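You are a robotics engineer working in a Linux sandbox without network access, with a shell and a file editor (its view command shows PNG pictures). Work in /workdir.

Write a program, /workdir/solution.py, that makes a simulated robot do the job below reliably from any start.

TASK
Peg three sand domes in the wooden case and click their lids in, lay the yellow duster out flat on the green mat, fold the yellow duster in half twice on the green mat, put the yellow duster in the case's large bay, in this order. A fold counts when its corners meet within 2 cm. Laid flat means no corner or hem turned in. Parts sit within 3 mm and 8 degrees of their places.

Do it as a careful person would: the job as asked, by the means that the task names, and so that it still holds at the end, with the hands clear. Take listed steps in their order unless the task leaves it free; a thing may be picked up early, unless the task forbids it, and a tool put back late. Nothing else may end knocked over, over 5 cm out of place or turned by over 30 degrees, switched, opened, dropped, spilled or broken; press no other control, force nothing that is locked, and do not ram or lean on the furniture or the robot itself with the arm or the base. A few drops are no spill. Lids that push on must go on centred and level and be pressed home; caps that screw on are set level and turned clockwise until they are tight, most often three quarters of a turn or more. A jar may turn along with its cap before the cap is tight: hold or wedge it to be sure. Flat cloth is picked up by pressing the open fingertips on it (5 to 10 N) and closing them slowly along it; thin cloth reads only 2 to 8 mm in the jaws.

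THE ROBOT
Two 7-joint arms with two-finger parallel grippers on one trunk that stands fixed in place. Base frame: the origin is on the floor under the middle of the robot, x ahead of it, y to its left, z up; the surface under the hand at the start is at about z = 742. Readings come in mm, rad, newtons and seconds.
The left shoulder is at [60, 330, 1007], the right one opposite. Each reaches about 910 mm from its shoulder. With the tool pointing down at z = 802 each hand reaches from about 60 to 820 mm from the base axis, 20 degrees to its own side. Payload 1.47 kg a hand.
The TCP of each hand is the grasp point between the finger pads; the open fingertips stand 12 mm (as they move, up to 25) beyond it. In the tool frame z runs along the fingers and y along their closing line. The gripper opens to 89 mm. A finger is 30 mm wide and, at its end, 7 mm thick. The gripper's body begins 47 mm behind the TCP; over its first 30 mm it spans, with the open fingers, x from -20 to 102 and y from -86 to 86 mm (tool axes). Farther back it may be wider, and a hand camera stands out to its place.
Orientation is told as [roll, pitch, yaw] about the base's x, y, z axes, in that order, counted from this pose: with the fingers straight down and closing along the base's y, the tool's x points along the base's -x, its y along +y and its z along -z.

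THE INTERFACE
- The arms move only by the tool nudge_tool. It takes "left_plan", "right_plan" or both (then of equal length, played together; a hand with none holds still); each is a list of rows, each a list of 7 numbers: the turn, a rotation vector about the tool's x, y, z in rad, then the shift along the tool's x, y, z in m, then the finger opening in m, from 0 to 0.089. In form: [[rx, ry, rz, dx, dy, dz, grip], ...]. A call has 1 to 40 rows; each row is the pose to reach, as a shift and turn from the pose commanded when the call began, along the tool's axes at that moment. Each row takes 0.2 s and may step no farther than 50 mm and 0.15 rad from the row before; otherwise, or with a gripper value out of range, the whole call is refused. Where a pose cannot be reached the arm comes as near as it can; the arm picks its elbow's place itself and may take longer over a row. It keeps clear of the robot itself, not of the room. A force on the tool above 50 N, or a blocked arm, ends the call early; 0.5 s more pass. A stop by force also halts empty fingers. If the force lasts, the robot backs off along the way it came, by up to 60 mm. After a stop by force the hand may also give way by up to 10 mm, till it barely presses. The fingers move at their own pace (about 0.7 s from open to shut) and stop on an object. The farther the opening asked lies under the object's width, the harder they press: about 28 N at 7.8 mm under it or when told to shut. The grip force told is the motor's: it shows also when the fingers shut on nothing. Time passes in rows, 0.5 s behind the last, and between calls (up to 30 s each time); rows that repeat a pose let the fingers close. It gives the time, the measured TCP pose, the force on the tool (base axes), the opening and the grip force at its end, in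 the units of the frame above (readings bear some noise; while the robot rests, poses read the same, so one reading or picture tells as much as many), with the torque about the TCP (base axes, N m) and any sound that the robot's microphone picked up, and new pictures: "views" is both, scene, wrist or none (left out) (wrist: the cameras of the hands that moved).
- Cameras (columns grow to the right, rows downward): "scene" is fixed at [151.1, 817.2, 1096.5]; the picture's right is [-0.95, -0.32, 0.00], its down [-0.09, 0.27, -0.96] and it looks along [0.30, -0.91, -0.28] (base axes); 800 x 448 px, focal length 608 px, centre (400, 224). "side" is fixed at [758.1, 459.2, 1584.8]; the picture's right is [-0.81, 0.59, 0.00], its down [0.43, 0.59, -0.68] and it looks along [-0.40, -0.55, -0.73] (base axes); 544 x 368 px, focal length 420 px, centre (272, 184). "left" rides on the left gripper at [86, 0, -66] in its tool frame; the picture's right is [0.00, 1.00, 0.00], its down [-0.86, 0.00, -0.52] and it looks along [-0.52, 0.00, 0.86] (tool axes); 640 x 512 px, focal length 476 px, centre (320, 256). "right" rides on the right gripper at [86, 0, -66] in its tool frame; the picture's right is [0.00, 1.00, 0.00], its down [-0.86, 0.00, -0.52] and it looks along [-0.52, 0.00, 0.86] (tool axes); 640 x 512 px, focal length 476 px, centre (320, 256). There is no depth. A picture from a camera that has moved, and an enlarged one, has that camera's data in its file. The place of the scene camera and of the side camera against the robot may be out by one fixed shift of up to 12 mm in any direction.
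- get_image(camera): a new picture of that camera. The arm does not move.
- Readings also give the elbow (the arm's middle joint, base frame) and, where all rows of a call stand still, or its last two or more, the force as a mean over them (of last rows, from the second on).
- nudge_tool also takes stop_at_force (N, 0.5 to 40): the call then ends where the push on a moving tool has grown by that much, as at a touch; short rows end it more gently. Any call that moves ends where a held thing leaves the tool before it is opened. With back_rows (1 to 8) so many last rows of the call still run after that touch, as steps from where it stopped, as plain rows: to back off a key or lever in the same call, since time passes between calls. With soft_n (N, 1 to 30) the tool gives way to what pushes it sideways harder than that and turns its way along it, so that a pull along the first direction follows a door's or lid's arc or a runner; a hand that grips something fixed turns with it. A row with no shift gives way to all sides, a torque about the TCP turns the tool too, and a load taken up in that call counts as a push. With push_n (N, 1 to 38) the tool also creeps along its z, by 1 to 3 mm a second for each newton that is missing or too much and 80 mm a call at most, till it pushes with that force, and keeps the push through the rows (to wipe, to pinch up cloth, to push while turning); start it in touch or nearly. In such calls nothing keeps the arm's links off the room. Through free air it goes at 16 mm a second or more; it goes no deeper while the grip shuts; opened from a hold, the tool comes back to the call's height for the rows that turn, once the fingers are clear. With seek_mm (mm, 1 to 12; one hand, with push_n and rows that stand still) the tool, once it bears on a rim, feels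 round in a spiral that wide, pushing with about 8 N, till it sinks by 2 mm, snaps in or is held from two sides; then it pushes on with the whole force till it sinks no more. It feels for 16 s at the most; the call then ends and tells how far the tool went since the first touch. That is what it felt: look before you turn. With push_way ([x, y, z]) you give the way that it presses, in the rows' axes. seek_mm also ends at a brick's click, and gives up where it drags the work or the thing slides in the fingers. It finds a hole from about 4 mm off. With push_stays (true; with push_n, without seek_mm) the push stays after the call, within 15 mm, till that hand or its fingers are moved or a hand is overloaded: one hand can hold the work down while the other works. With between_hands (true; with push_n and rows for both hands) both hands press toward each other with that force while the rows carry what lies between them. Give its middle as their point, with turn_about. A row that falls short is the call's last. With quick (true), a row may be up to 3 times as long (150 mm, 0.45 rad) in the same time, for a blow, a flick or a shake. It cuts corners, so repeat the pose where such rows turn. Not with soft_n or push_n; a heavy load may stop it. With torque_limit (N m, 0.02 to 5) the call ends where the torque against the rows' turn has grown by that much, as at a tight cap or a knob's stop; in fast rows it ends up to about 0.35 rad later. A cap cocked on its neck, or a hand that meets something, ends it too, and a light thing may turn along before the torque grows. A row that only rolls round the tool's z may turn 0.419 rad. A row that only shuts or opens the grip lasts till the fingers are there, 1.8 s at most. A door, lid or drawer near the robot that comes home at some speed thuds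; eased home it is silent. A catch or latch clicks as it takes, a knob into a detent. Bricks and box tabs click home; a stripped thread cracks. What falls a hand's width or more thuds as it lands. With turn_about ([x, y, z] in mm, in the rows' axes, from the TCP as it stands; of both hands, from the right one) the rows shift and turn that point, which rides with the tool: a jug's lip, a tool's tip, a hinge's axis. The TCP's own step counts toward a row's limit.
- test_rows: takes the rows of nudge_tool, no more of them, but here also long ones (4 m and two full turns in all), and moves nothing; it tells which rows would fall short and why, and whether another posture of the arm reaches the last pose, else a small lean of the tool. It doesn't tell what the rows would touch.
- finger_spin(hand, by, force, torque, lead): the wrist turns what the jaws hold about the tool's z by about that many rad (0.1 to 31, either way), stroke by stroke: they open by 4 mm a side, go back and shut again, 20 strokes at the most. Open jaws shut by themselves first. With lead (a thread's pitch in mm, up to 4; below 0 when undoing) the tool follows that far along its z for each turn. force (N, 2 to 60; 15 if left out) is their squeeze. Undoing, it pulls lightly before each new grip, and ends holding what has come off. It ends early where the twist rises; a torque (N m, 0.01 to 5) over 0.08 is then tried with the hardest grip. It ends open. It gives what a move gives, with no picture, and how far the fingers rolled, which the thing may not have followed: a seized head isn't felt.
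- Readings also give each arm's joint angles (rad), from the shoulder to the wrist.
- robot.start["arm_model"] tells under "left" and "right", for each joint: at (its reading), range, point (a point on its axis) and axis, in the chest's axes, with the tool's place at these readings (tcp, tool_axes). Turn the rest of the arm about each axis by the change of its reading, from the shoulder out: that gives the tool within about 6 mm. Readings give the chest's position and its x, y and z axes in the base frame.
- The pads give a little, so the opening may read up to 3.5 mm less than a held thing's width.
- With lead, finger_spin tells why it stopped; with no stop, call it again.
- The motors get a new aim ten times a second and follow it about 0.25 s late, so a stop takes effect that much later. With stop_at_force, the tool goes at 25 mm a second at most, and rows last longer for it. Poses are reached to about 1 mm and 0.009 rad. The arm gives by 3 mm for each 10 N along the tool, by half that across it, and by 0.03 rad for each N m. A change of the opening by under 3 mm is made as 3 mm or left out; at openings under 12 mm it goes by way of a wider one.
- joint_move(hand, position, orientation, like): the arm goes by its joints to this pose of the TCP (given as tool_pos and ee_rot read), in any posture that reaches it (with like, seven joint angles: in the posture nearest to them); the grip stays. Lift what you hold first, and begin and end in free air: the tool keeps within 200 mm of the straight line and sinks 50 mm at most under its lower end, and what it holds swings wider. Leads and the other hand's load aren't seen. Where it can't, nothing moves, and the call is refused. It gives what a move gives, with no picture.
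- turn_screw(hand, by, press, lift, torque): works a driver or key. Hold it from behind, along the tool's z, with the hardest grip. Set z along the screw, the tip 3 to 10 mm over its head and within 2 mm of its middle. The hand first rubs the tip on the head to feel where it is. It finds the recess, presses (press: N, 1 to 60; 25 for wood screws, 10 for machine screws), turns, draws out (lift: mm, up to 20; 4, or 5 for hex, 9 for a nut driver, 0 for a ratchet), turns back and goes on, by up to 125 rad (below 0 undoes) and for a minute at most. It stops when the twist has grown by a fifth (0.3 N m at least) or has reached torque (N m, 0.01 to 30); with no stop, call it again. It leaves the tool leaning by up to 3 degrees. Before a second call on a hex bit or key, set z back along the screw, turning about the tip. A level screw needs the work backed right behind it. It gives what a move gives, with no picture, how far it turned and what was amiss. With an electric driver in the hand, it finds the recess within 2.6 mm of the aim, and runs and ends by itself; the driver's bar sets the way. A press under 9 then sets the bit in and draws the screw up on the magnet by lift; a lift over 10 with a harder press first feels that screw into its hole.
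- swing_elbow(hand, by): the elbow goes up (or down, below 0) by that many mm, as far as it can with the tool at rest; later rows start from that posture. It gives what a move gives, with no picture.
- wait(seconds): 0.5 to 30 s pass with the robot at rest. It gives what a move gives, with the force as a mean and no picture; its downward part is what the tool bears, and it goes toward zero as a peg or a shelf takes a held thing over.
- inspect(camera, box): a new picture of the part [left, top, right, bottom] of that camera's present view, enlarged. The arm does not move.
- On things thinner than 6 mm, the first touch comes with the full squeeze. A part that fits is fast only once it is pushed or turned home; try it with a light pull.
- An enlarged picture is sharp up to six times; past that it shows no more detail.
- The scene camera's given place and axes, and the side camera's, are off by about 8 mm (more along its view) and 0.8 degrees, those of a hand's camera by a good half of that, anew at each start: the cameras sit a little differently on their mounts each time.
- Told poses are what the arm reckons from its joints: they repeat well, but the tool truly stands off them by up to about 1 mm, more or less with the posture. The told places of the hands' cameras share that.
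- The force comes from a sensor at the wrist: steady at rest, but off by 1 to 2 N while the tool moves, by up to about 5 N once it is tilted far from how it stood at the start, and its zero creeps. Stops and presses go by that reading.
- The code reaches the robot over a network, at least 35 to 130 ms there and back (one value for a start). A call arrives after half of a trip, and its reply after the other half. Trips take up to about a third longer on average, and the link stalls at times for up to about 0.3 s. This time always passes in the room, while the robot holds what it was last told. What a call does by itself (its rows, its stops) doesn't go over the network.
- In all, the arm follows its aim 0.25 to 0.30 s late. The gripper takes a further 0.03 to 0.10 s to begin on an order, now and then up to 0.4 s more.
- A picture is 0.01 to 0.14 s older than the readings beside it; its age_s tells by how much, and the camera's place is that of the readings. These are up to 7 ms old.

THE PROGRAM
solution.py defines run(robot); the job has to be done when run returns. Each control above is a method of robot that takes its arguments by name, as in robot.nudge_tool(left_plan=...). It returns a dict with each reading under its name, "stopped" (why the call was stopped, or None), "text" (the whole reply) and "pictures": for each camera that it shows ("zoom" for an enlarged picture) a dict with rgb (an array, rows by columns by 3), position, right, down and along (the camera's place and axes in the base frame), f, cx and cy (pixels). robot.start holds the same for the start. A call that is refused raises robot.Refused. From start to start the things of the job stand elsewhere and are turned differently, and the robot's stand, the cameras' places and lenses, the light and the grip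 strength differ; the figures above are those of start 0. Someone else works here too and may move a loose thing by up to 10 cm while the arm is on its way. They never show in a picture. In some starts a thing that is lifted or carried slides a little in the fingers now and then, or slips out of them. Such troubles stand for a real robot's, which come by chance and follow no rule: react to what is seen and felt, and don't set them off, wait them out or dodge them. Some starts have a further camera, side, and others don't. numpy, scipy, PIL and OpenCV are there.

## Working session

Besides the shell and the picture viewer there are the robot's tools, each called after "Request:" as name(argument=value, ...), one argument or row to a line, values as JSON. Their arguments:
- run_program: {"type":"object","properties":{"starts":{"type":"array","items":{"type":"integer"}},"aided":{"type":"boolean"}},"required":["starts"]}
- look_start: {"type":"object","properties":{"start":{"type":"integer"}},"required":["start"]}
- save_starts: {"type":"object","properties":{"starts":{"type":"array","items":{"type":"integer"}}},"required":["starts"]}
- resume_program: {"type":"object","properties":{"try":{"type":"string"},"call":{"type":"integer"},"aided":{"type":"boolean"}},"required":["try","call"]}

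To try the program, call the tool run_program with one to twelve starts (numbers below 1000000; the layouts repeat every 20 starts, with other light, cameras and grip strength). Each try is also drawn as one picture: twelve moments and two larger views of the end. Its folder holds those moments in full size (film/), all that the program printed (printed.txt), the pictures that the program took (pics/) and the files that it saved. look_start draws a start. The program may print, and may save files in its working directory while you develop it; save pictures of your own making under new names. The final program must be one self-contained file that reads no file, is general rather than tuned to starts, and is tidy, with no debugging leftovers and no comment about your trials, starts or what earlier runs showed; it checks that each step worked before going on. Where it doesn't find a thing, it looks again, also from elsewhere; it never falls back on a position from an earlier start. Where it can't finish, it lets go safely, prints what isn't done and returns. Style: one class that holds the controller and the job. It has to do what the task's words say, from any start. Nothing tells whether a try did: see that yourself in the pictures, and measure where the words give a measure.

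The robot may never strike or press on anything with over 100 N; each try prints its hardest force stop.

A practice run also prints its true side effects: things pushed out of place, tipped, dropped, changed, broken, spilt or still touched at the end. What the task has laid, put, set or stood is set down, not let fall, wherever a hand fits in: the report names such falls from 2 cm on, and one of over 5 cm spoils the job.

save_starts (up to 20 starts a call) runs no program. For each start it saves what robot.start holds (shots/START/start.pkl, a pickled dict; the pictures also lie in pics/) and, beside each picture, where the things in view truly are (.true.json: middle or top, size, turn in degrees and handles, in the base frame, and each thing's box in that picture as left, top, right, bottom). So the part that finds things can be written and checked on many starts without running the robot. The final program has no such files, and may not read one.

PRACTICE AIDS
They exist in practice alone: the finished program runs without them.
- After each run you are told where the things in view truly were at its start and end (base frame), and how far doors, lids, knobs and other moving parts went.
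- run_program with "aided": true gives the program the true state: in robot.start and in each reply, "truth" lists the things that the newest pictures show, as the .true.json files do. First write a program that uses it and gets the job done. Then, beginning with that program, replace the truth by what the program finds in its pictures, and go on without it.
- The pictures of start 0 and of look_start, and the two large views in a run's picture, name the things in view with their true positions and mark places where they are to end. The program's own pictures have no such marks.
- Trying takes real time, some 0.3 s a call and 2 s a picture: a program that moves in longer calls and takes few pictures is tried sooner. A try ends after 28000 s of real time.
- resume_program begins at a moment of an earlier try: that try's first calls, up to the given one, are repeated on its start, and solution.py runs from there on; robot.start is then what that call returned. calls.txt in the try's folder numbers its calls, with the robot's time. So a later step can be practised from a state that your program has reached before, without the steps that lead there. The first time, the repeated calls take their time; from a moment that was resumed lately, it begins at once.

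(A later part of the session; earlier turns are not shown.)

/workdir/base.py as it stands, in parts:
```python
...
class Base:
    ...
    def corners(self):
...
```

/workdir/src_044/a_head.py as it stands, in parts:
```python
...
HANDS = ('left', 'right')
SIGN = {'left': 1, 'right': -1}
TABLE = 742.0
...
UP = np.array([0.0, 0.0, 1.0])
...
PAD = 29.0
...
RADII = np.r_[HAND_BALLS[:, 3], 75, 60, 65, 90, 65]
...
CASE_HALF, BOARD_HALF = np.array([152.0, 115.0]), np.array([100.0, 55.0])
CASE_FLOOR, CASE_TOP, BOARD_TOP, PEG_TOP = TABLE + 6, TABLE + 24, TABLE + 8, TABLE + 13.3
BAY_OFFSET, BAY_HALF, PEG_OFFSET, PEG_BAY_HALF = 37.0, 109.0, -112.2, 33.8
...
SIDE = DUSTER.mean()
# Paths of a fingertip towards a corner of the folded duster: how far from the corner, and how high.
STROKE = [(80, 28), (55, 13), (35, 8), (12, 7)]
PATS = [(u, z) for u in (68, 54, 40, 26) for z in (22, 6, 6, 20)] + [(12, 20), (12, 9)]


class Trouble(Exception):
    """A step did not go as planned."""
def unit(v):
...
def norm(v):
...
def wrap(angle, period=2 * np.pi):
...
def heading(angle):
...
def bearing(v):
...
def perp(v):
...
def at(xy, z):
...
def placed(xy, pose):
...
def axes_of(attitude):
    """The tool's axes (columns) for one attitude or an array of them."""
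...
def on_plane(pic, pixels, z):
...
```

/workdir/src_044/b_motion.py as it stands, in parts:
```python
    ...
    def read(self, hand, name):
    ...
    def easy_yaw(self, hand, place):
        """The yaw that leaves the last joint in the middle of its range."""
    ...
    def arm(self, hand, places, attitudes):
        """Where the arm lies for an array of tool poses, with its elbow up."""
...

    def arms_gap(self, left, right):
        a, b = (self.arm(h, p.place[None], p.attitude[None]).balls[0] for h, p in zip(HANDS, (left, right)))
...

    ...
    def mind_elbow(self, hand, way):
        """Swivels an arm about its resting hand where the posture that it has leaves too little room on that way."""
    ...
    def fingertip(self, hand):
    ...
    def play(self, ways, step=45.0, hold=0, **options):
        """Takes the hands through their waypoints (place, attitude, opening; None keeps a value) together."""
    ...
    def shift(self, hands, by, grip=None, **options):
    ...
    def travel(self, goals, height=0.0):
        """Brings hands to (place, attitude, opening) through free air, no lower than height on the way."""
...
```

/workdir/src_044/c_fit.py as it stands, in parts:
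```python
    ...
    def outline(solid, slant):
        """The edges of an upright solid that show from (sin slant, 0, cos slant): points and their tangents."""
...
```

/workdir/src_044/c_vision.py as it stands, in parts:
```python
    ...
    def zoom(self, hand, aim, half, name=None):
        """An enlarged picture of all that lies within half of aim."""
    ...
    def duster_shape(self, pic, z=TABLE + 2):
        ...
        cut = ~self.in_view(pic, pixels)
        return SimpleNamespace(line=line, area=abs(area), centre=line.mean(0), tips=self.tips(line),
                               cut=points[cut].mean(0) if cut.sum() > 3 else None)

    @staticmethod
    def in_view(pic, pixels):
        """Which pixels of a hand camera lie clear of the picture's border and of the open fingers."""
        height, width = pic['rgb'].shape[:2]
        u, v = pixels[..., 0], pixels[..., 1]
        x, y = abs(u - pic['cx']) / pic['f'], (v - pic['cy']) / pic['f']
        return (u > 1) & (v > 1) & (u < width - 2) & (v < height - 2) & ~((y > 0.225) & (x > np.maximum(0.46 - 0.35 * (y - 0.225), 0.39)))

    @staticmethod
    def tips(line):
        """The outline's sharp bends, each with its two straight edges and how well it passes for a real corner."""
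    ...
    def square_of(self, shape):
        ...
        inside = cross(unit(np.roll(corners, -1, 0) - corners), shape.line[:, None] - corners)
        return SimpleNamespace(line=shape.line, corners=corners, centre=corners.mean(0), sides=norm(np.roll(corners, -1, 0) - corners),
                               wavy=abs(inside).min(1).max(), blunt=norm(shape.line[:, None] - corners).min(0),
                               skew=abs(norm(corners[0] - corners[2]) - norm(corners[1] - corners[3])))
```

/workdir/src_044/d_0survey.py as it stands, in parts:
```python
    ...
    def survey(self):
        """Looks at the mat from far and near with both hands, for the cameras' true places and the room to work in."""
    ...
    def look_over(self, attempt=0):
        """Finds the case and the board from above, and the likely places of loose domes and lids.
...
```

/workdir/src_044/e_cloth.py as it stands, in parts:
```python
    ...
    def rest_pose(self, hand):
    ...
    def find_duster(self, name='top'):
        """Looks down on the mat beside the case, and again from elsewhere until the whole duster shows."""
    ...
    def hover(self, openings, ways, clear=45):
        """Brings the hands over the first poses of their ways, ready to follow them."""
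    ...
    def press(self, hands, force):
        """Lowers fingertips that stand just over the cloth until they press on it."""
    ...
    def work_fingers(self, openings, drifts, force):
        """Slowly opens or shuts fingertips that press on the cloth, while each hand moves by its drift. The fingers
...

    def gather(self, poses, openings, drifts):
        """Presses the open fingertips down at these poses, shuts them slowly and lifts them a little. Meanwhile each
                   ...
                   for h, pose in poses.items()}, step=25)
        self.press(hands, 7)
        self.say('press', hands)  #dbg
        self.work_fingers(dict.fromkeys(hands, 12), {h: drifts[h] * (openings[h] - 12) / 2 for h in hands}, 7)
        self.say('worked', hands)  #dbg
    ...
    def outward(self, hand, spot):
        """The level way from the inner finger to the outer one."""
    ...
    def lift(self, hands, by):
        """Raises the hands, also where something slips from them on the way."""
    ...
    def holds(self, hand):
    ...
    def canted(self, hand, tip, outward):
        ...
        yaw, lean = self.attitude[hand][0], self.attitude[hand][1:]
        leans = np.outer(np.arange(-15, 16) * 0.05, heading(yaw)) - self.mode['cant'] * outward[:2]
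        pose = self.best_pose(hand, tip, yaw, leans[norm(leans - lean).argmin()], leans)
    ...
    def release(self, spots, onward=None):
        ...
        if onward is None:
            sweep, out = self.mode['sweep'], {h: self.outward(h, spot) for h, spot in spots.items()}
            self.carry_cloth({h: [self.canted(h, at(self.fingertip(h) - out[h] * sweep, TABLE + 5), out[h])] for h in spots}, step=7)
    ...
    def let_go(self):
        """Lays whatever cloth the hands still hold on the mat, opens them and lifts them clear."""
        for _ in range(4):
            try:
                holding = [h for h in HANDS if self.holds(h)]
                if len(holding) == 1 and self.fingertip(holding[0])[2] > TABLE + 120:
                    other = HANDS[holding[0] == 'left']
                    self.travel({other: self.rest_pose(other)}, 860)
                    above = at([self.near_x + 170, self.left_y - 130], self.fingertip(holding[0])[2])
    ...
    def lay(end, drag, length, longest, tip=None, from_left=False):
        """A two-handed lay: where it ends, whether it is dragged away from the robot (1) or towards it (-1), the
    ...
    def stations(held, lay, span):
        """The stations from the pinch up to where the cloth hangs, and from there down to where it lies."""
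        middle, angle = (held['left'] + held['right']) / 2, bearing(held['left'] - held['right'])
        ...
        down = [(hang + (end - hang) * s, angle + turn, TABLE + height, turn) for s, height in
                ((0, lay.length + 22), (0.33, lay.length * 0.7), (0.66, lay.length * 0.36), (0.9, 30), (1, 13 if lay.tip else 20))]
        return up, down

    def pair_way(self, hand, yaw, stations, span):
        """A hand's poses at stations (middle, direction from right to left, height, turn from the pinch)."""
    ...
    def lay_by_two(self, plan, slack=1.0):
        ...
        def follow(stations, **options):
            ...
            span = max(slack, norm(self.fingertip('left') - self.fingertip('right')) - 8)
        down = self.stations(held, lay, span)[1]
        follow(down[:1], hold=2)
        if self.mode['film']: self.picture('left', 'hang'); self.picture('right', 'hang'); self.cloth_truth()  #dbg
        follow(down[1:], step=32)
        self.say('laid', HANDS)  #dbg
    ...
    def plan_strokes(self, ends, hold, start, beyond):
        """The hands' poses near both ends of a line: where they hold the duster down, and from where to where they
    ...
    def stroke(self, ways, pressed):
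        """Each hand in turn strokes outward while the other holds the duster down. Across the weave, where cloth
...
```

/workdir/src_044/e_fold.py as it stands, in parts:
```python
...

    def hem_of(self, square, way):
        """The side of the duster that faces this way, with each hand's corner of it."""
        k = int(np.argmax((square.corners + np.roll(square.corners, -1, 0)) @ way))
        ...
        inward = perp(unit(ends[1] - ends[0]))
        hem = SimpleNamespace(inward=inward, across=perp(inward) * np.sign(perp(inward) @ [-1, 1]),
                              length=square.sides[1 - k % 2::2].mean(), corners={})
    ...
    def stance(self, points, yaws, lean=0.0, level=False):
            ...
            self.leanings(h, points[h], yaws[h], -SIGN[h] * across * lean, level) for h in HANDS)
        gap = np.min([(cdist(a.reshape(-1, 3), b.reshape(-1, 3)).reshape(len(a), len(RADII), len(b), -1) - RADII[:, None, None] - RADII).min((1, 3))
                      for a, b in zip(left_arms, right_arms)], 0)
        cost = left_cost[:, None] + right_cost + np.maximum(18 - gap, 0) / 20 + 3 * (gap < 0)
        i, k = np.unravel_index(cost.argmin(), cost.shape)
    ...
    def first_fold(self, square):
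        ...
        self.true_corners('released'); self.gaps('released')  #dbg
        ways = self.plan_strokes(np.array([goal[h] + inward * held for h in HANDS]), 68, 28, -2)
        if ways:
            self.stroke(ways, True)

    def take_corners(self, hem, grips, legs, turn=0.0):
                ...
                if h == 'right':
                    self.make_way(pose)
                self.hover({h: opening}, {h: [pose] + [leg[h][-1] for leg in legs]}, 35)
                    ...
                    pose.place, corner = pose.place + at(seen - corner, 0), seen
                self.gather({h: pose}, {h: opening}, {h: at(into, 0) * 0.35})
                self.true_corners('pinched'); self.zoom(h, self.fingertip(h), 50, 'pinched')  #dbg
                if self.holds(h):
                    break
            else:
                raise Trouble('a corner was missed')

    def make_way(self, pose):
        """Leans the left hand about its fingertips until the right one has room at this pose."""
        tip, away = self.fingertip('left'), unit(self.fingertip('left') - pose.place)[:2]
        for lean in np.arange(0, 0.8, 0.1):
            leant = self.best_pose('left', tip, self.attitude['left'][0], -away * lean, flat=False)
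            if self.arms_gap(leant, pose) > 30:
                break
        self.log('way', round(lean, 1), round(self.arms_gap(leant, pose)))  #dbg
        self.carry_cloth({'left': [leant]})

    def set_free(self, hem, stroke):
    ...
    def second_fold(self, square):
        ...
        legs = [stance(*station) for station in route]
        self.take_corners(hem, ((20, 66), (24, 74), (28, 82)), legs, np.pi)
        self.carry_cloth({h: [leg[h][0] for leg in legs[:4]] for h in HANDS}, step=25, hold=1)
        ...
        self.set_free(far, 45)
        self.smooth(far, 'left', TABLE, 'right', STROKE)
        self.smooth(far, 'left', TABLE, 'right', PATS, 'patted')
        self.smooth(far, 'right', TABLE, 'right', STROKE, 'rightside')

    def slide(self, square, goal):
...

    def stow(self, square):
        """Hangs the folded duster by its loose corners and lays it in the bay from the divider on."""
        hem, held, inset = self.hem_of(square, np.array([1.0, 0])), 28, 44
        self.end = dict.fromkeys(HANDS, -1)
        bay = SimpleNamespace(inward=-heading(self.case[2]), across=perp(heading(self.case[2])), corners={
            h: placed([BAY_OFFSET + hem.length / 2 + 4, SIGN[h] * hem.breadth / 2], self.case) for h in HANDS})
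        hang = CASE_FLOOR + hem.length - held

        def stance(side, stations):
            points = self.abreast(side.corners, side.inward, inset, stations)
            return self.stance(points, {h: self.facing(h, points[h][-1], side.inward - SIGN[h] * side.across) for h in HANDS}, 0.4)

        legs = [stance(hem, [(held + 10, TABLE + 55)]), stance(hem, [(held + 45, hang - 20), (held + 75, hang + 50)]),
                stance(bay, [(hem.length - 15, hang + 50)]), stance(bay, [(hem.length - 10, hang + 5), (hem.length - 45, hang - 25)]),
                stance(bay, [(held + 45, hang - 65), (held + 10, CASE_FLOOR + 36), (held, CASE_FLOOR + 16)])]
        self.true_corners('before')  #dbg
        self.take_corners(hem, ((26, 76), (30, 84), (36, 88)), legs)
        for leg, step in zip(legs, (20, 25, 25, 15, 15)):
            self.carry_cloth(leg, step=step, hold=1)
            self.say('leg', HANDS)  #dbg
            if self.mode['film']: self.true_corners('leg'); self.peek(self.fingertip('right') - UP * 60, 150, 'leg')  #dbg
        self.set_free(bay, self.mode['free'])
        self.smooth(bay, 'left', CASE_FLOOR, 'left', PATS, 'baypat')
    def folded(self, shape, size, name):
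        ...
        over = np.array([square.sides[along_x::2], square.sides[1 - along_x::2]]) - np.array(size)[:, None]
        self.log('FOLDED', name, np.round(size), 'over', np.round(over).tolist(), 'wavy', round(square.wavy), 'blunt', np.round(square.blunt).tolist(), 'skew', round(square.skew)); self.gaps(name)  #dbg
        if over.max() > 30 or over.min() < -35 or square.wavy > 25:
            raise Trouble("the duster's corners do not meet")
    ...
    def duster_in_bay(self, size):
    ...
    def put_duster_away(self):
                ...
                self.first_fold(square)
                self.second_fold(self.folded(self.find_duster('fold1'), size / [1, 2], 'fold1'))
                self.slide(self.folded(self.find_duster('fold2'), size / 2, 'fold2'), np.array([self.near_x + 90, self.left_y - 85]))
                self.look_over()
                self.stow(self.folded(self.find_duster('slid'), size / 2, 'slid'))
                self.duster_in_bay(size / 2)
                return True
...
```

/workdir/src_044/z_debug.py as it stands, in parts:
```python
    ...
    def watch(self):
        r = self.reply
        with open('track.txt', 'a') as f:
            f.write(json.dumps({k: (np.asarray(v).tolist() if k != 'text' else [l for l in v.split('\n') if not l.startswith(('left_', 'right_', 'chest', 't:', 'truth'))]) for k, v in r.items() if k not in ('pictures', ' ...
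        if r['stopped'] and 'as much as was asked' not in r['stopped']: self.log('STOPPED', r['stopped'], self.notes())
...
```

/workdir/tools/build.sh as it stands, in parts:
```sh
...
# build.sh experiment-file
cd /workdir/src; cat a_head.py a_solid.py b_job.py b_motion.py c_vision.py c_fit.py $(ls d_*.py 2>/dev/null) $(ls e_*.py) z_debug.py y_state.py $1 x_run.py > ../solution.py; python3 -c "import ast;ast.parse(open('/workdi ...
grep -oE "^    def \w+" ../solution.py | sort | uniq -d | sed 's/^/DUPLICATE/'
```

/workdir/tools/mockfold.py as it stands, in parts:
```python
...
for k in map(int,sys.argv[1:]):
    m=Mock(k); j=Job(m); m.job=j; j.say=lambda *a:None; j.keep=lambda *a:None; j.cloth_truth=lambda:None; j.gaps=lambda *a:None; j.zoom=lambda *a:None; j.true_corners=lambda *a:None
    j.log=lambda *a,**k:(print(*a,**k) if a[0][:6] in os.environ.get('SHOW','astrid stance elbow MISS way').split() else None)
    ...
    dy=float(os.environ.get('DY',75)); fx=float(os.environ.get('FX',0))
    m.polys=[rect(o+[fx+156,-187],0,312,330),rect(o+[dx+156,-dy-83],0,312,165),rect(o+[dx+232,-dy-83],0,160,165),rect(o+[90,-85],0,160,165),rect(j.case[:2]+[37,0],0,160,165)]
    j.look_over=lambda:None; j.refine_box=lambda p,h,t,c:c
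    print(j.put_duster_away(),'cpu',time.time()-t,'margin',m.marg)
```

```bash
cd /workdir/tools; cat ed.py; cat > /tmp/e1.py <<'EOF'
from ed import *
# vision: rucks
sub('c_vision.py', """tips=self.tips(line),
                               cut=points[cut].mean(0) if cut.sum() > 3 else None)
""", """tips=self.tips(line),
                               cut=points[cut].mean(0) if cut.sum() > 3 else None, rucks=self.rucks(pic, mask, z))

    @staticmethod
    def rucks(pic, mask, z):
        \"\"\"The places well within the duster's outline where its shading shows a ridge or the edge of a layer.\"\"\"
        scale = pic['f'] * -pic['along'][2] / (pic['position'][2] - z)
        shade = cv2.GaussianBlur(np.log(pic['rgb'][..., :2].astype(np.float32).mean(2) + 3), (0, 0), 1.6 * scale)
        slope = np.hypot(cv2.Sobel(shade, -1, 1, 0), cv2.Sobel(shade, -1, 0, 1)) / 8 * scale
        steep = (slope > max(0.026, 6 * np.median(slope[mask > 0]))) & (cv2.distanceTransform(mask, cv2.DIST_L2, 5) > 17 * scale)
        return on_plane(pic, np.argwhere(steep & (steep.sum() > 20 * scale ** 2))[:, ::-1], z)[:, :2]
""")
sub('c_vision.py', "return SimpleNamespace(line=shape.line, corners=corners, centre=corners.mean(0), sides=norm(np.roll(corners, -1, 0) - corners),\n",
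 "return SimpleNamespace(line=shape.line, rucks=shape.rucks, corners=corners, centre=corners.mean(0),\n                               sides=norm(np.roll(corners, -1, 0) - corners),\n")
# gather force
sub('e_cloth.py', "def gather(self, poses, openings, drifts):", "def gather(self, poses, openings, drifts, force=7):")
sub('e_cloth.py', "self.press(hands, 7)", "self.press(hands, force)")
sub('e_cloth.py', "/ 2 for h in hands}, 7)", "/ 2 for h in hands}, force)")
sub('e_cloth.py', "self.mode['cant'] * outward[:2]", "0.02 * outward[:2]")
sub('e_cloth.py', "sweep, out = self.mode['sweep'], {", "sweep, out = 14, {")
# wall
sub('e_cloth.py', """(1, 13 if lay.tip else 20))]
        return up, down""", """(1, 13 if lay.tip else 20))]
        return up, down + [(end + lay.drag * (lay.tip or 0), angle + turn, TABLE + 70, turn)]""")
sub('e_cloth.py', """        down = self.stations(held, lay, span)[1]
""", """        down = self.stations(held, lay, span)[1]
        self.mind_elbow('right', [(pose.place, pose.attitude) for pose in self.pair_way('right', yaws['right'], down, span)])
""")
sub('e_cloth.py', "follow(down[1:], step=32)", "follow(down[1:-1], step=32)")
sub('e_cloth.py', "and from there down to where it lies.", "and from there down to where it lies and up again.")
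sub('e_cloth.py', """        for _ in range(4):
            try:
                holding = [h for h in HANDS if self.holds(h)]
""", """        for _ in range(4):
            try:
                if self.read('right', 'elbow')[1] < self.wall + 145:
                    self.shift(['right'], np.array([50.0, 30, 5]), step=20)
                holding = [h for h in HANDS if self.holds(h)]
""")
# folds
sub('e_fold.py', """    def hem_of(self, square, way):
        \"\"\"The side of the duster that faces this way, with each hand's corner of it.\"\"\"""",
"""    def hem_of(self, square, way, leftward=(-1, 1)):
        \"\"\"The side of the duster that faces this way, with each hand's corner of it.\"\"\"""")
sub('e_fold.py', "np.sign(perp(inward) @ [-1, 1])", "np.sign(perp(inward) @ leftward)")
sub('e_fold.py', """        ways = self.plan_strokes(np.array([goal[h] + inward * held for h in HANDS]), 68, 28, -2)
        if ways:
            self.stroke(ways, True)
""", """        self.stroke_along(goal, inward * 18, 42)

    def stroke_along(self, corners, back, start):
        \"\"\"Strokes the upper layer outward to both ends of a line that runs so far back from two corners.\"\"\"
        ways = self.plan_strokes(np.array([corners[h] + back for h in HANDS]), 80, start, -2)
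        if ways:
            self.stroke(ways, True)

    def smooth_first_fold(self, size):
        \"\"\"Strokes out what rucks the first fold has left; gives the outline.\"\"\"
        for attempt in range(4):
            square = self.folded(self.find_duster('fold1'), size, 'fold1')
            if not len(square.rucks):
                return square
            if attempt < 3:
                hem = self.hem_of(square, np.array([0, 1.0]))
                back = np.percentile((square.rucks - hem.corners['left']) @ hem.inward, (60, 25, 50)[attempt])
                self.stroke_along(hem.corners, hem.inward * np.clip(back, 18, 110), 72)
        raise Trouble('the first fold stays rucked')
""")
sub('e_fold.py', "{h: at(into, 0) * 0.35})", "{h: at(into, 0) * 0.35}, 16)")
sub('e_fold.py', """                if self.holds(h):
                    break
            else:
                raise Trouble('a corner was missed')""", """                if self.read(h, 'width') > 1.6:
                    break
                self.log('MISS astride', h, self.read(h, 'width'))  #dbg
            else:
                raise Trouble('a corner was missed')""")
sub('e_fold.py', """        \"\"\"Leans the left hand about its fingertips until the right one has room at this pose.\"\"\"
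        tip, away = self.fingertip('left'), unit(self.fingertip('left') - pose.place)[:2]
""", """        \"\"\"Gives the hem some slack, and leans the left hand away until the right one has room at this pose.\"\"\"
        away = unit((self.fingertip('left') - pose.place)[:2])
        tip = self.fingertip('left') - at(away * 10, 6)
""")
sub('e_fold.py', """        self.smooth(far, 'left', TABLE, 'right', STROKE)
        self.smooth(far, 'left', TABLE, 'right', PATS, 'patted')
        self.smooth(far, 'right', TABLE, 'right', STROKE, 'rightside')
""", "")
sub('e_fold.py', "self.take_corners(hem, ((20, 66), (24, 74), (28, 82)), legs, np.pi)", "self.take_corners(hem, ((21, 68), (25, 76), (29, 84)), legs, np.pi)")
meth('e_fold.py', 'slide', '''    def press_on(self, points, yaws, opening):
        """Presses the right hand's fingertips on the folded duster at the first point; gives its poses at all."""
        self.end = {'right': 0}
        way = [self.pose_at('right', point, self.leanings('right', point[None], yaw, 0.0, True)[0][0], opening)
               for point, yaw in zip(points, yaws)]
        self.hover({'right': opening}, {'right': way}, 50)
        self.play({'right': [(way[0].place + UP * 14, way[0].attitude, None)]}, step=20)
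        self.press(['right'], 4)
        self.say('press', ['right'])  #dbg
        return way

    def slide(self, square):
        """Slides the folded duster to the side of the large bay, and turns its last crease towards that."""
        inward, goal = self.hem_of(square, np.array([-1.0, 0])).inward, placed([BAY_OFFSET, -CASE_HALF[1] - 145], self.case)
        goal[0] = max(goal[0], self.near_x + 65)
        turn, easy = wrap(self.case[2] - np.pi / 2 - bearing(inward)), self.easy_yaw('right', goal)
        yaw = easy + wrap(bearing(inward) + turn / 2 - easy, np.pi) - turn / 2
        start, end = self.press_on([at(xy, TABLE) for xy in (square.centre, goal)], (yaw, yaw + turn), 80)
        self.play({'right': [(self.place['right'] + end.place - start.place, end.attitude, None)]}, step=11, hold=1, push_n=4)
        self.say('slid', ['right'])  #dbg
        self.lift(['right'], 50)

    def iron(self, square):
        """Flattens the corners that the hands have squeezed: of two fingertips on the duster, the inner one holds it
        down while the outer one strokes out to the corner."""
        hem, length = self.hem_of(square, np.array([0, -1.0]), (1, 0)), 62
        for side in HANDS:
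            out, easy = unit(SIGN[side] * hem.across - hem.inward), self.easy_yaw('right', hem.corners[side])
            self.press_on([at(hem.corners[side] - out * (length + 14), TABLE)], [easy + wrap(bearing(perp(out)) - easy, np.pi)], 12)
            self.work_fingers({'right': 12 + length}, {'right': at(out, 0) * length / 2}, 4)
            self.say('ironed', ['right'])  #dbg
            self.lift(['right'], 45)
            self.true_corners('ironed'); self.gaps('ironed'); self.zoom('right', at(hem.corners[side], TABLE), 55, 'ironed')  #dbg
''')
meth('e_fold.py', 'stow', '''    def stow(self, square):
        """Takes the folded duster by both ends of its last crease and draws it over the rim into the large bay."""
        ahead = heading(self.case[2])
        hem, held, inset = self.hem_of(square, perp(ahead), ahead), 28, 42
        self.end = dict.fromkeys(HANDS, -1)
        bay = SimpleNamespace(inward=-perp(ahead), across=ahead, corners={
            h: placed([BAY_OFFSET + SIGN[h] * hem.breadth / 2, hem.length / 2 + 8], self.case) for h in HANDS})

        def stance(side, stations):
            points = self.abreast(side.corners, side.inward, inset, stations)
            return self.stance(points, {h: self.facing(h, points[h][-1], side.inward - SIGN[h] * side.across) for h in HANDS}, 0.2)

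        height = TABLE + self.mode['height']
        legs = [stance(hem, [(held - 6, TABLE + 45)]), stance(bay, [(hem.length + 45, height)]), stance(bay, [(held + 55, height)]),
                stance(bay, [(held + 12, CASE_FLOOR + 36), (held, CASE_FLOOR + 18)])]
        self.true_corners('before')  #dbg
        self.take_corners(hem, ((26, 76), (30, 84), (36, 88)), legs)
        for leg in legs:
            self.carry_cloth(leg, step=14)
            self.say('leg', HANDS); self.true_corners('leg'); self.gaps('leg'); self.peek((self.fingertip('right') + self.fingertip('left')) / 2 - [0, 40, 20], 130, 'leg')  #dbg
        self.set_free(bay, 8)
''')
meth('e_fold.py', 'smooth', '')
sub('e_fold.py', "'skew', round(square.skew)); self.gaps(name)  #dbg", """'skew', round(square.skew), 'rucks', len(square.rucks)); self.gaps(name)  #dbg
        if name in ('fold1', 'fold2', 'bay'): [self.zoom(HANDS[name != 'bay'], at(c, TABLE), 45, 'z' + name) for c in square.corners if norm(np.array(self.thing('yellow duster')['own_corners'])[:, :2] - c).min() < 40]  #dbg""")
sub('e_fold.py', """                self.second_fold(self.folded(self.find_duster('fold1'), size / [1, 2], 'fold1'))
                self.slide(self.folded(self.find_duster('fold2'), size / 2, 'fold2'), np.array([self.near_x + 90, self.left_y - 85]))
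                self.look_over()
                self.stow(self.folded(self.find_duster('slid'), size / 2, 'slid'))
""", """                self.second_fold(self.smooth_first_fold(size / [1, 2]))
                self.look_over()
                self.slide(self.folded(self.find_duster('raw'), size / 2, 'raw'))
                self.iron(self.folded(self.find_duster('slid'), size[::-1] / 2, 'slid'))
                self.stow(self.folded(self.find_duster('fold2'), size[::-1] / 2, 'fold2'))
""")
sub('e_fold.py', "self.duster_in_bay(size / 2)", "self.duster_in_bay(size[::-1] / 2)")
sub('e_fold.py', "over.max() > 30 or over.min() < -35 or square.wavy > 25", "over.max() > 35 or over.min() < -35 or square.wavy > 35")
sub('a_head.py', """# Paths of a fingertip towards a corner of the folded duster: how far from the corner, and how high.
STROKE = [(80, 28), (55, 13), (35, 8), (12, 7)]
PATS = [(u, z) for u in (68, 54, 40, 26) for z in (22, 6, 6, 20)] + [(12, 20), (12, 9)]
""", "")
sub('z_debug.py', "        r = self.reply\n", "        r = self.reply\n        if r['t'] > self.mode.get('limit', 1e9): raise KeyError('time limit')\n")
EOF
python3 /tmp/e1.py || PYTHONPATH=. python3 /tmp/e1.py
cat > ../src/x_full.py <<'EOF'

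    MODE = dict(parts=12, film=False, rounds=45, over=2, attempts=1, height=65, limit=830)

    def test(self):
        self.mode = dict(self.MODE)
        self.survey()
        self.look_over()
        pick = int(abs(self.mounts['left'][0]) * 1000)
        while self.reply['t'] < self.mode['limit'] - 180:
            pick += 1
            self.mode.update(height=(60, 90)[pick % 2])
            self.log('MODE', self.mode)
            self.log('DONE', self.put_duster_away())
        self.travel({h: self.rest_pose(h) for h in HANDS}, 860)
EOF
./build.sh x_full.py
python3 - <<'EOF'
s=open('/workdir/tools/mockfold.py').read()
s=s.replace("rect(o+[90,-85],0,160,165),rect(j.case","*[rect(np.array([max(c[0]+37,x0+65),c[1]-260]),0,165,160)]*2,rect(j.case").replace("j.gaps=lambda","j.peek=lambda *a:None; j.thing0=j.thing; j.gaps=lambda").replace("j.look_over=lambda:None;","j.thing=lambda n:dict(own_corners=np.zeros((4,3))); j.look_over=lambda:None;")
open('/workdir/tools/mockfold.py','w').write(s)
EOF
python3 mockfold.py 0 6 15 2 2>&1 | cut -c1-170 | tail -120
```

```text
import re
def sub(f,a,b):
    f='/workdir/src/'+f; s=open(f).read(); assert s.count(a)==1,(f,a,s.count(a)); open(f,'w').write(s.replace(a,b))
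def meth(f,name,new):
    f='/workdir/src/'+f; s=open(f).read()
    m=re.search(r'(    @staticmethod\n)?    def '+name+r'\(.*?(?=\n    def |\n    @static|\n    # ---|\Z)',s,re.S); assert m,name
    open(f,'w').write(s[:m.start()]+new.strip('\n')+'\n'+s[m.end():] if new else s[:m.start()]+s[m.end()+1:])
===== 0 [390.0, 50.0, 754.0]
stance cost 0.02 gap 21 [[-1.57, 0.0, -0.1], [-1.57, -0.0, 0.1]]
stance cost 0.06 gap 19 [[-1.57, 0.1, -0.2], [-1.57, 0.0, 0.1]]
stance cost 0.12 gap 21 [[-1.57, 0.05, -0.25], [-1.57, -0.1, 0.2]]
stance cost 0.19 gap 21 [[-1.57, 0.05, -0.35], [-1.57, -0.05, 0.25]]
stance cost 0.07 gap 19 [[-1.57, 0.15, -0.15], [-1.57, -0.1, 0.1]]
stance cost 0.09 gap 23 [[-1.57, 0.0, -0.25], [-1.57, -0.0, 0.15]]
stance cost 0.11 gap 18 [[-4.71, 0.15, -0.25], [-1.57, -0.1, 0.1]]
stance cost 0.00 gap 83 [[-6.44, 0.05, -0.45], [-2.98, -0.05, 0.45]]
stance cost 0.00 gap 70 [[-5.66, 0.0, -0.7], [-3.77, 0.0, 0.7]]
stance cost 0.01 gap 59 [[-4.87, -0.05, -0.85], [-4.56, -0.05, 0.85]]
stance cost 0.01 gap 65 [[-3.93, 0.0, -0.9], [-5.5, 0.05, 0.85]]
stance cost 0.01 gap 67 [[-3.93, 0.05, -0.95], [-5.5, 0.05, 0.85]]
stance cost 0.03 gap 64 [[-3.93, 0.15, -0.85], [-5.5, 0.0, 0.8]]
astride left [-6.94 -0.06  0.05] 0
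astride right [-2.36 -0.06 -0.06] 0
way 0.3 35
stance cost 0.01 gap 67 [[-3.93, 0.05, -0.95], [-5.5, 0.05, 0.85]]
stance cost 0.03 gap 64 [[-3.93, 0.15, -0.85], [-5.5, 0.0, 0.8]]
elbow right -3 [ 2. 40.]
stance cost 0.00 gap 26 [[-2.36, -0.2, 0.0], [-0.79, 0.2, 0.0]]
stance cost 0.00 gap 20 [[-2.36, -0.2, 0.0], [-0.79, 0.2, 0.0]]
stance cost 0.01 gap 19 [[-2.36, -0.2, 0.0], [-0.79, 0.2, 0.1]]
stance cost 0.01 gap 22 [[-2.36, -0.2, 0.0], [-0.79, 0.25, 0.1]]
astride left [-2.36  0.06  0.06] 0
astride right [-0.79 -0.06  0.06] 0
way 0.4 33
True cpu 4.064846038818359 margin 225.93236953519659
===== 6 [440.0, 0.0, 754.0]
stance cost 0.03 gap 21 [[-1.57, -0.0, -0.15], [-1.57, 0.0, 0.1]]
stance cost 0.09 gap 21 [[-1.57, 0.05, -0.25], [-1.57, -0.1, 0.1]]
stance cost 0.16 gap 18 [[-1.57, 0.05, -0.35], [-1.57, -0.05, 0.15]]
stance cost 0.30 gap 20 [[-1.57, 0.2, -0.5], [-1.57, 0.05, 0.05]]
stance cost 0.10 gap 22 [[-1.57, 0.1, -0.2], [-1.57, -0.1, 0.2]]
stance cost 0.11 gap 23 [[-1.57, 0.0, -0.3], [-1.57, 0.0, 0.15]]
stance cost 0.13 gap 18 [[-4.71, 0.1, -0.3], [-1.57, -0.05, 0.15]]
elbow left -2 [14. 35.]
stance cost 0.00 gap 83 [[-6.44, 0.05, -0.45], [-2.98, -0.05, 0.45]]
stance cost 0.00 gap 70 [[-5.66, 0.0, -0.7], [-3.77, 0.0, 0.7]]
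stance cost 0.01 gap 59 [[-4.87, -0.05, -0.85], [-4.56, -0.05, 0.85]]
stance cost 0.01 gap 65 [[-3.93, 0.0, -0.9], [-5.5, 0.05, 0.85]]
stance cost 0.27 gap 62 [[-3.93, 0.35, -0.7], [-5.5, 0.05, 0.85]]
stance cost 0.84 gap 61 [[-3.93, 0.35, -0.7], [-5.5, 0.0, 0.8]]
astride left [-6.97 -0.06  0.05] 0
astride right [-2.36 -0.06 -0.06] 0
way 0.3 38
stance cost 0.27 gap 62 [[-3.93, 0.35, -0.7], [-5.5, 0.05, 0.85]]
stance cost 0.84 gap 61 [[-3.93, 0.35, -0.7], [-5.5, 0.0, 0.8]]
elbow right 4 [14. 34.]
stance cost 0.03 gap 24 [[-2.36, -0.1, -0.1], [-0.79, 0.25, 0.0]]
stance cost 0.00 gap 19 [[-2.36, -0.2, 0.0], [-0.79, 0.2, 0.0]]
stance cost 0.01 gap 21 [[-2.36, -0.2, 0.0], [-0.79, 0.2, 0.1]]
stance cost 0.01 gap 21 [[-2.36, -0.2, 0.0], [-0.79, 0.25, 0.1]]
astride left [-2.36  0.06  0.06] 13
False cpu 3.5545148849487305 margin 300.8738805259686
===== 15 [540.0, 200.0, 754.0]
stance cost 0.01 gap 20 [[-1.57, 0.0, -0.05], [-1.57, -0.0, 0.05]]
stance cost 0.18 gap 20 [[-1.57, 0.05, -0.15], [-1.57, 0.3, 0.25]]
stance cost 0.17 gap 21 [[-1.57, 0.1, -0.1], [-1.57, 0.25, 0.3]]
stance cost 0.09 gap 18 [[-1.57, 0.05, -0.25], [-1.57, -0.05, 0.15]]
stance cost 0.04 gap 20 [[-1.57, 0.1, -0.1], [-1.57, -0.1, 0.1]]
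elbow right 3 [-16.  35.]
stance cost 0.04 gap 18 [[-1.57, 0.0, -0.15], [-1.57, 0.0, 0.1]]
stance cost 0.11 gap 20 [[-4.71, 0.15, -0.15], [-1.57, 0.05, 0.25]]
stance cost 0.04 gap 70 [[-6.44, 0.05, -0.25], [-2.98, -0.05, 0.45]]
stance cost 0.00 gap 68 [[-5.65, 0.0, -0.7], [-3.77, 0.0, 0.7]]
stance cost 0.01 gap 58 [[-4.87, 0.0, -0.9], [-4.55, 0.05, 0.85]]
stance cost 0.01 gap 62 [[-3.93, 0.0, -0.9], [-5.5, 0.0, 0.8]]
stance cost 0.01 gap 61 [[-3.93, 0.05, -0.85], [-5.5, 0.0, 0.8]]
stance cost 0.02 gap 62 [[-3.93, 0.1, -0.9], [-5.5, 0.0, 0.8]]
elbow right -5 [11. 34.]
astride left [-6.68 -0.07  0.03] 0
astride right [-2.36 -0.06 -0.06] 0
way 0.6 36
elbow right 5 [-21.  37.]
stance cost 0.01 gap 61 [[-3.93, 0.05, -0.85], [-5.5, 0.0, 0.8]]
stance cost 0.02 gap 62 [[-3.93, 0.1, -0.9], [-5.5, 0.0, 0.8]]
stance cost 0.02 gap 20 [[-2.36, -0.2, -0.1], [-0.79, 0.2, 0.1]]
stance cost 0.04 gap 20 [[-2.36, -0.2, -0.1], [-0.79, 0.35, 0.1]]
stance cost 0.08 gap 22 [[-2.36, -0.25, -0.1], [-0.79, 0.35, 0.2]]
stance cost 0.09 gap 20 [[-2.36, -0.25, -0.1], [-0.79, 0.3, 0.25]]
elbow right -10 [-62.  34.]
astride left [-2.36  0.06  0.06] 0
astride right [-0.79 -0.06  0.06] 0
way 0.7 7
True cpu 4.739258766174316 margin 156.2152251433202
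===== 2 [390.0, 150.0, 754.0]
stance cost 0.01 gap 21 [[-1.57, 0.0, -0.1], [-1.57, 0.0, -0.0]]
stance cost 0.10 gap 25 [[-1.57, 0.15, -0.15], [-1.57, 0.2, 0.1]]
stance cost 0.11 gap 18 [[-1.57, 0.1, -0.2], [-1.57, 0.15, 0.15]]
stance cost 0.12 gap 20 [[-1.57, 0.05, -0.25], [-1.57, -0.1, 0.2]]
stance cost 0.05 gap 20 [[-1.57, 0.15, -0.15], [-1.57, -0.05, 0.05]]
elbow right 2 [14. 41.]
stance cost 0.05 gap 23 [[-1.57, 0.0, -0.2], [-1.57, 0.0, 0.1]]
stance cost 0.08 gap 23 [[-4.71, 0.1, -0.2], [-1.57, -0.05, 0.15]]
stance cost 0.02 gap 74 [[-6.44, 0.0, -0.3], [-2.98, -0.05, 0.45]]
stance cost 0.00 gap 69 [[-5.65, 0.0, -0.7], [-3.77, 0.0, 0.7]]
stance cost 0.01 gap 58 [[-4.87, 0.0, -0.9], [-4.56, 0.05, 0.85]]
stance cost 0.01 gap 62 [[-3.93, 0.0, -0.9], [-5.5, 0.0, 0.8]]
stance cost 0.01 gap 62 [[-3.93, 0.0, -0.9], [-5.5, 0.0, 0.8]]
stance cost 0.01 gap 62 [[-3.93, 0.05, -0.85], [-5.5, 0.0, 0.8]]
astride left [-6.78 -0.07  0.04] 0
astride right [-2.36 -0.06 -0.06] 0
way 0.4 35
stance cost 0.01 gap 62 [[-3.93, 0.0, -0.9], [-5.5, 0.0, 0.8]]
stance cost 0.01 gap 62 [[-3.93, 0.05, -0.85], [-5.5, 0.0, 0.8]]
elbow right -3 [10. 40.]
stance cost 0.00 gap 18 [[-2.35, -0.2, 0.0], [-0.78, 0.2, 0.0]]
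stance cost 0.01 gap 21 [[-2.36, -0.2, 0.0], [-0.79, 0.2, 0.1]]
stance cost 0.03 gap 20 [[-2.36, -0.25, -0.1], [-0.79, 0.25, 0.1]]
stance cost 0.03 gap 21 [[-2.36, -0.3, -0.05], [-0.79, 0.3, 0.05]]
astride left [-2.35  0.06  0.06] 0
astride right [-0.78 -0.06  0.06] 0
way 0.5 31
elbow right -4 [-15.  39.]
True cpu 3.464212656021118 margin 166.00183815539378Traceback (most recent call last):
  File "/tmp/e1.py", line 1, in <module>
    from ed import *
ModuleNotFoundError: No module named 'ed'
```

```bash
cd /workdir/tools; export PYTHONPATH=/workdir/tools; cat > /tmp/e2.py <<'EOF'
from ed import *
meth('b_motion.py','arms_gap','''    @staticmethod
    def gaps_between(lefts, rights):
        """The room between the arms for each of these left and each of these right ones, given by their balls."""
        apart = cdist(lefts.reshape(-1, 3), rights.reshape(-1, 3)).reshape(len(lefts), len(RADII), len(rights), -1)
        return (apart - RADII[:, None, None] - RADII).min((1, 3))

    def arms_gap(self, left, right):
        return self.gaps_between(*(self.arm(h, p.place[None], p.attitude[None]).balls for h, p in zip(HANDS, (left, right))))[0, 0]
''')
sub('e_fold.py',"""        gap = np.min([(cdist(a.reshape(-1, 3), b.reshape(-1, 3)).reshape(len(a), len(RADII), len(b), -1) - RADII[:, None, None] - RADII).min((1, 3))
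                      for a, b in zip(left_arms, right_arms)], 0)
""","""        gap = np.min(list(map(self.gaps_between, left_arms, right_arms)), 0)
""")
meth('e_fold.py','make_way','''    def make_way(self, pose):
        """Gives the hem some slack, and leans the left hand away until the right one has room at this pose."""
        away = unit((self.fingertip('left') - pose.place)[:2])
        point = self.fingertip('left') + axes_of(self.attitude['left'])[:, 0] * self.end['left'] * PAD / 2 - at(away * 10, 8)
        attitudes, costs, (arms,) = self.leanings('left', point[None], self.attitude['left'][0], -away * 0.3)
        gaps = self.gaps_between(arms, self.arm('right', pose.place[None], pose.attitude[None]).balls)[:, 0]
        k = np.argmin(costs + np.maximum(30 - gaps, 0) / 30)
        self.log('way', np.round(attitudes[k], 2), round(gaps[k]))  #dbg
        self.carry_cloth({'left': [self.pose_at('left', point, attitudes[k])]})
''')
sub('e_fold.py',"""-CASE_HALF[1] - 145], self.case)
        goal[0] = max(goal[0], self.near_x + 65)
""","""-CASE_HALF[1] - 138], self.case)
        far = self.shoulder['left'][0] + np.sqrt(max(675 ** 2 - (self.shoulder['left'][1] - goal[1] - SIDE / 4) ** 2, 0))
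        goal[0] = max(min(goal[0], far - SIDE / 4), self.near_x + 65)
""")
EOF
python3 /tmp/e2.py; ./build.sh x_full.py
sed -i 's/rect(np.array(\[max(c\[0\]+37,x0+65),c\[1\]-260\])/rect(np.array([max(min(c[0]+37,np.sqrt(675**2-(503-c[1])**2)-20),x0+65),c[1]-253])/' mockfold.py
SHOW="astrid way" python3 mockfold.py 0 6 15 2 13 14 5 2>&1 | cut -c1-150 | grep -v "^astride.* 0$"; python3 mockflat.py 15 2>&1 | tail -5 | cut -c1-200
```

```text
Traceback (most recent call last):
  File "/workdir/tools/mockfold.py", line 2, in <module>
    from mock import *
  File "/workdir/tools/mock.py", line 2, in <module>
    from solution import *; from kin import Kin
    ^^^^^^^^^^^^^^^^^^^^^^
  File "/workdir/solution.py", line 10, in <module>
    import cv2
ModuleNotFoundError: No module named 'cv2'
    from solution import *; from kin import Kin
    ^^^^^^^^^^^^^^^^^^^^^^
  File "/workdir/solution.py", line 10, in <module>
    import cv2
ModuleNotFoundError: No module named 'cv2'
```

```bash
cd /workdir/tools; (SHOW="astrid way" timeout 500 python3 mockfold.py 0 6 15 2 13 14 5 2>&1 | tail -60)
```

```text
astride left [-6.94 -0.06  0.05] 0
astride right [-2.36 -0.06 -0.06] 0
way [-6.94  0.1  -0.2 ] 35
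astride left [-2.36  0.06  0.06] 0
astride right [-0.79 -0.06  0.06] 0
way [-2.36 -0.35  0.  ] 30
True cpu 4.806277513504028 margin 225.93236953519659
===== 6 [440.0, 0.0, 754.0]
astride left [-6.97 -0.06  0.05] 0
astride right [-2.36 -0.06 -0.06] 0
way [-6.97  0.1  -0.2 ] 35
astride left [-2.36  0.06  0.06] 0
astride right [-0.79 -0.06  0.06] 0
way [-2.36 -0.3  -0.15] 31
True cpu 4.922107934951782 margin 296.3962888005172
===== 15 [540.0, 200.0, 754.0]
astride left [-6.68 -0.07  0.03] 0
astride right [-2.36 -0.06 -0.06] 0
way [-6.68  0.15 -0.15] 31
astride left [-2.35  0.06  0.06] 0
astride right [-0.78 -0.06  0.06] 0
way [-2.35 -0.3  -0.35] 33
True cpu 5.211602210998535 margin 156.2152251433202
===== 2 [390.0, 150.0, 754.0]
astride left [-6.78 -0.07  0.04] 0
astride right [-2.36 -0.06 -0.06] 0
way [-6.78  0.15 -0.15] 32
astride left [-2.35  0.06  0.06] 0
astride right [-0.78 -0.06  0.06] 0
way [-2.35 -0.4   0.  ] 30
True cpu 5.148521184921265 margin 167.22917638509767
===== 13 [490.0, 50.0, 754.0]
astride left [-6.94 -0.06  0.05] 0
astride right [-2.36 -0.06 -0.06] 0
way [-6.94  0.1  -0.2 ] 34
astride left [-2.36  0.06  0.06] 0
astride right [-0.79 -0.06  0.06] 0
way [-2.36 -0.3  -0.25] 34
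   LIMIT right [467.0, 119.0, 794.0] [3.15, -0.88, -2.11, 1.86, -1.36, 0.89, -0.62]
   LIMIT right [467.0, 119.0, 798.0] [3.15, -0.87, -2.1, 1.86, -1.35, 0.89, -0.63]
   LIMIT right [459.0, 121.0, 798.0] [3.16, -0.86, -2.1, 1.87, -1.35, 0.89, -0.61]
   LIMIT right [459.0, 121.0, 821.0] [3.13, -0.83, -2.06, 1.87, -1.31, 0.91, -0.64]
   LIMIT right [459.0, 121.0, 860.0] [3.15, -0.68, -2.09, 1.88, -1.13, 0.88, -0.74]
True cpu 5.095347881317139 margin 160.1815793731667
===== 14 [440.0, 200.0, 754.0]
astride left [-6.68 -0.07  0.03] 0
astride right [-2.36 -0.06 -0.06] 0
way [-6.68  0.15 -0.15] 31
astride left [-2.35  0.06  0.06] 0
astride right [-0.78 -0.06  0.06] 0
way [-2.35 -0.45 -0.15] 36
True cpu 4.873131036758423 margin 156.19538025013907
===== 5 [490.0, 150.0, 754.0]
astride left [-6.78 -0.07  0.04] 0
astride right [-2.36 -0.06 -0.06] 0
way [-6.78  0.15 -0.15] 32
astride left [-2.35  0.06  0.06] 0
astride right [-0.78 -0.06  0.06] 0
way [-2.35 -0.35 -0.2 ] 32
True cpu 5.026991128921509 margin 165.71003364371364
```

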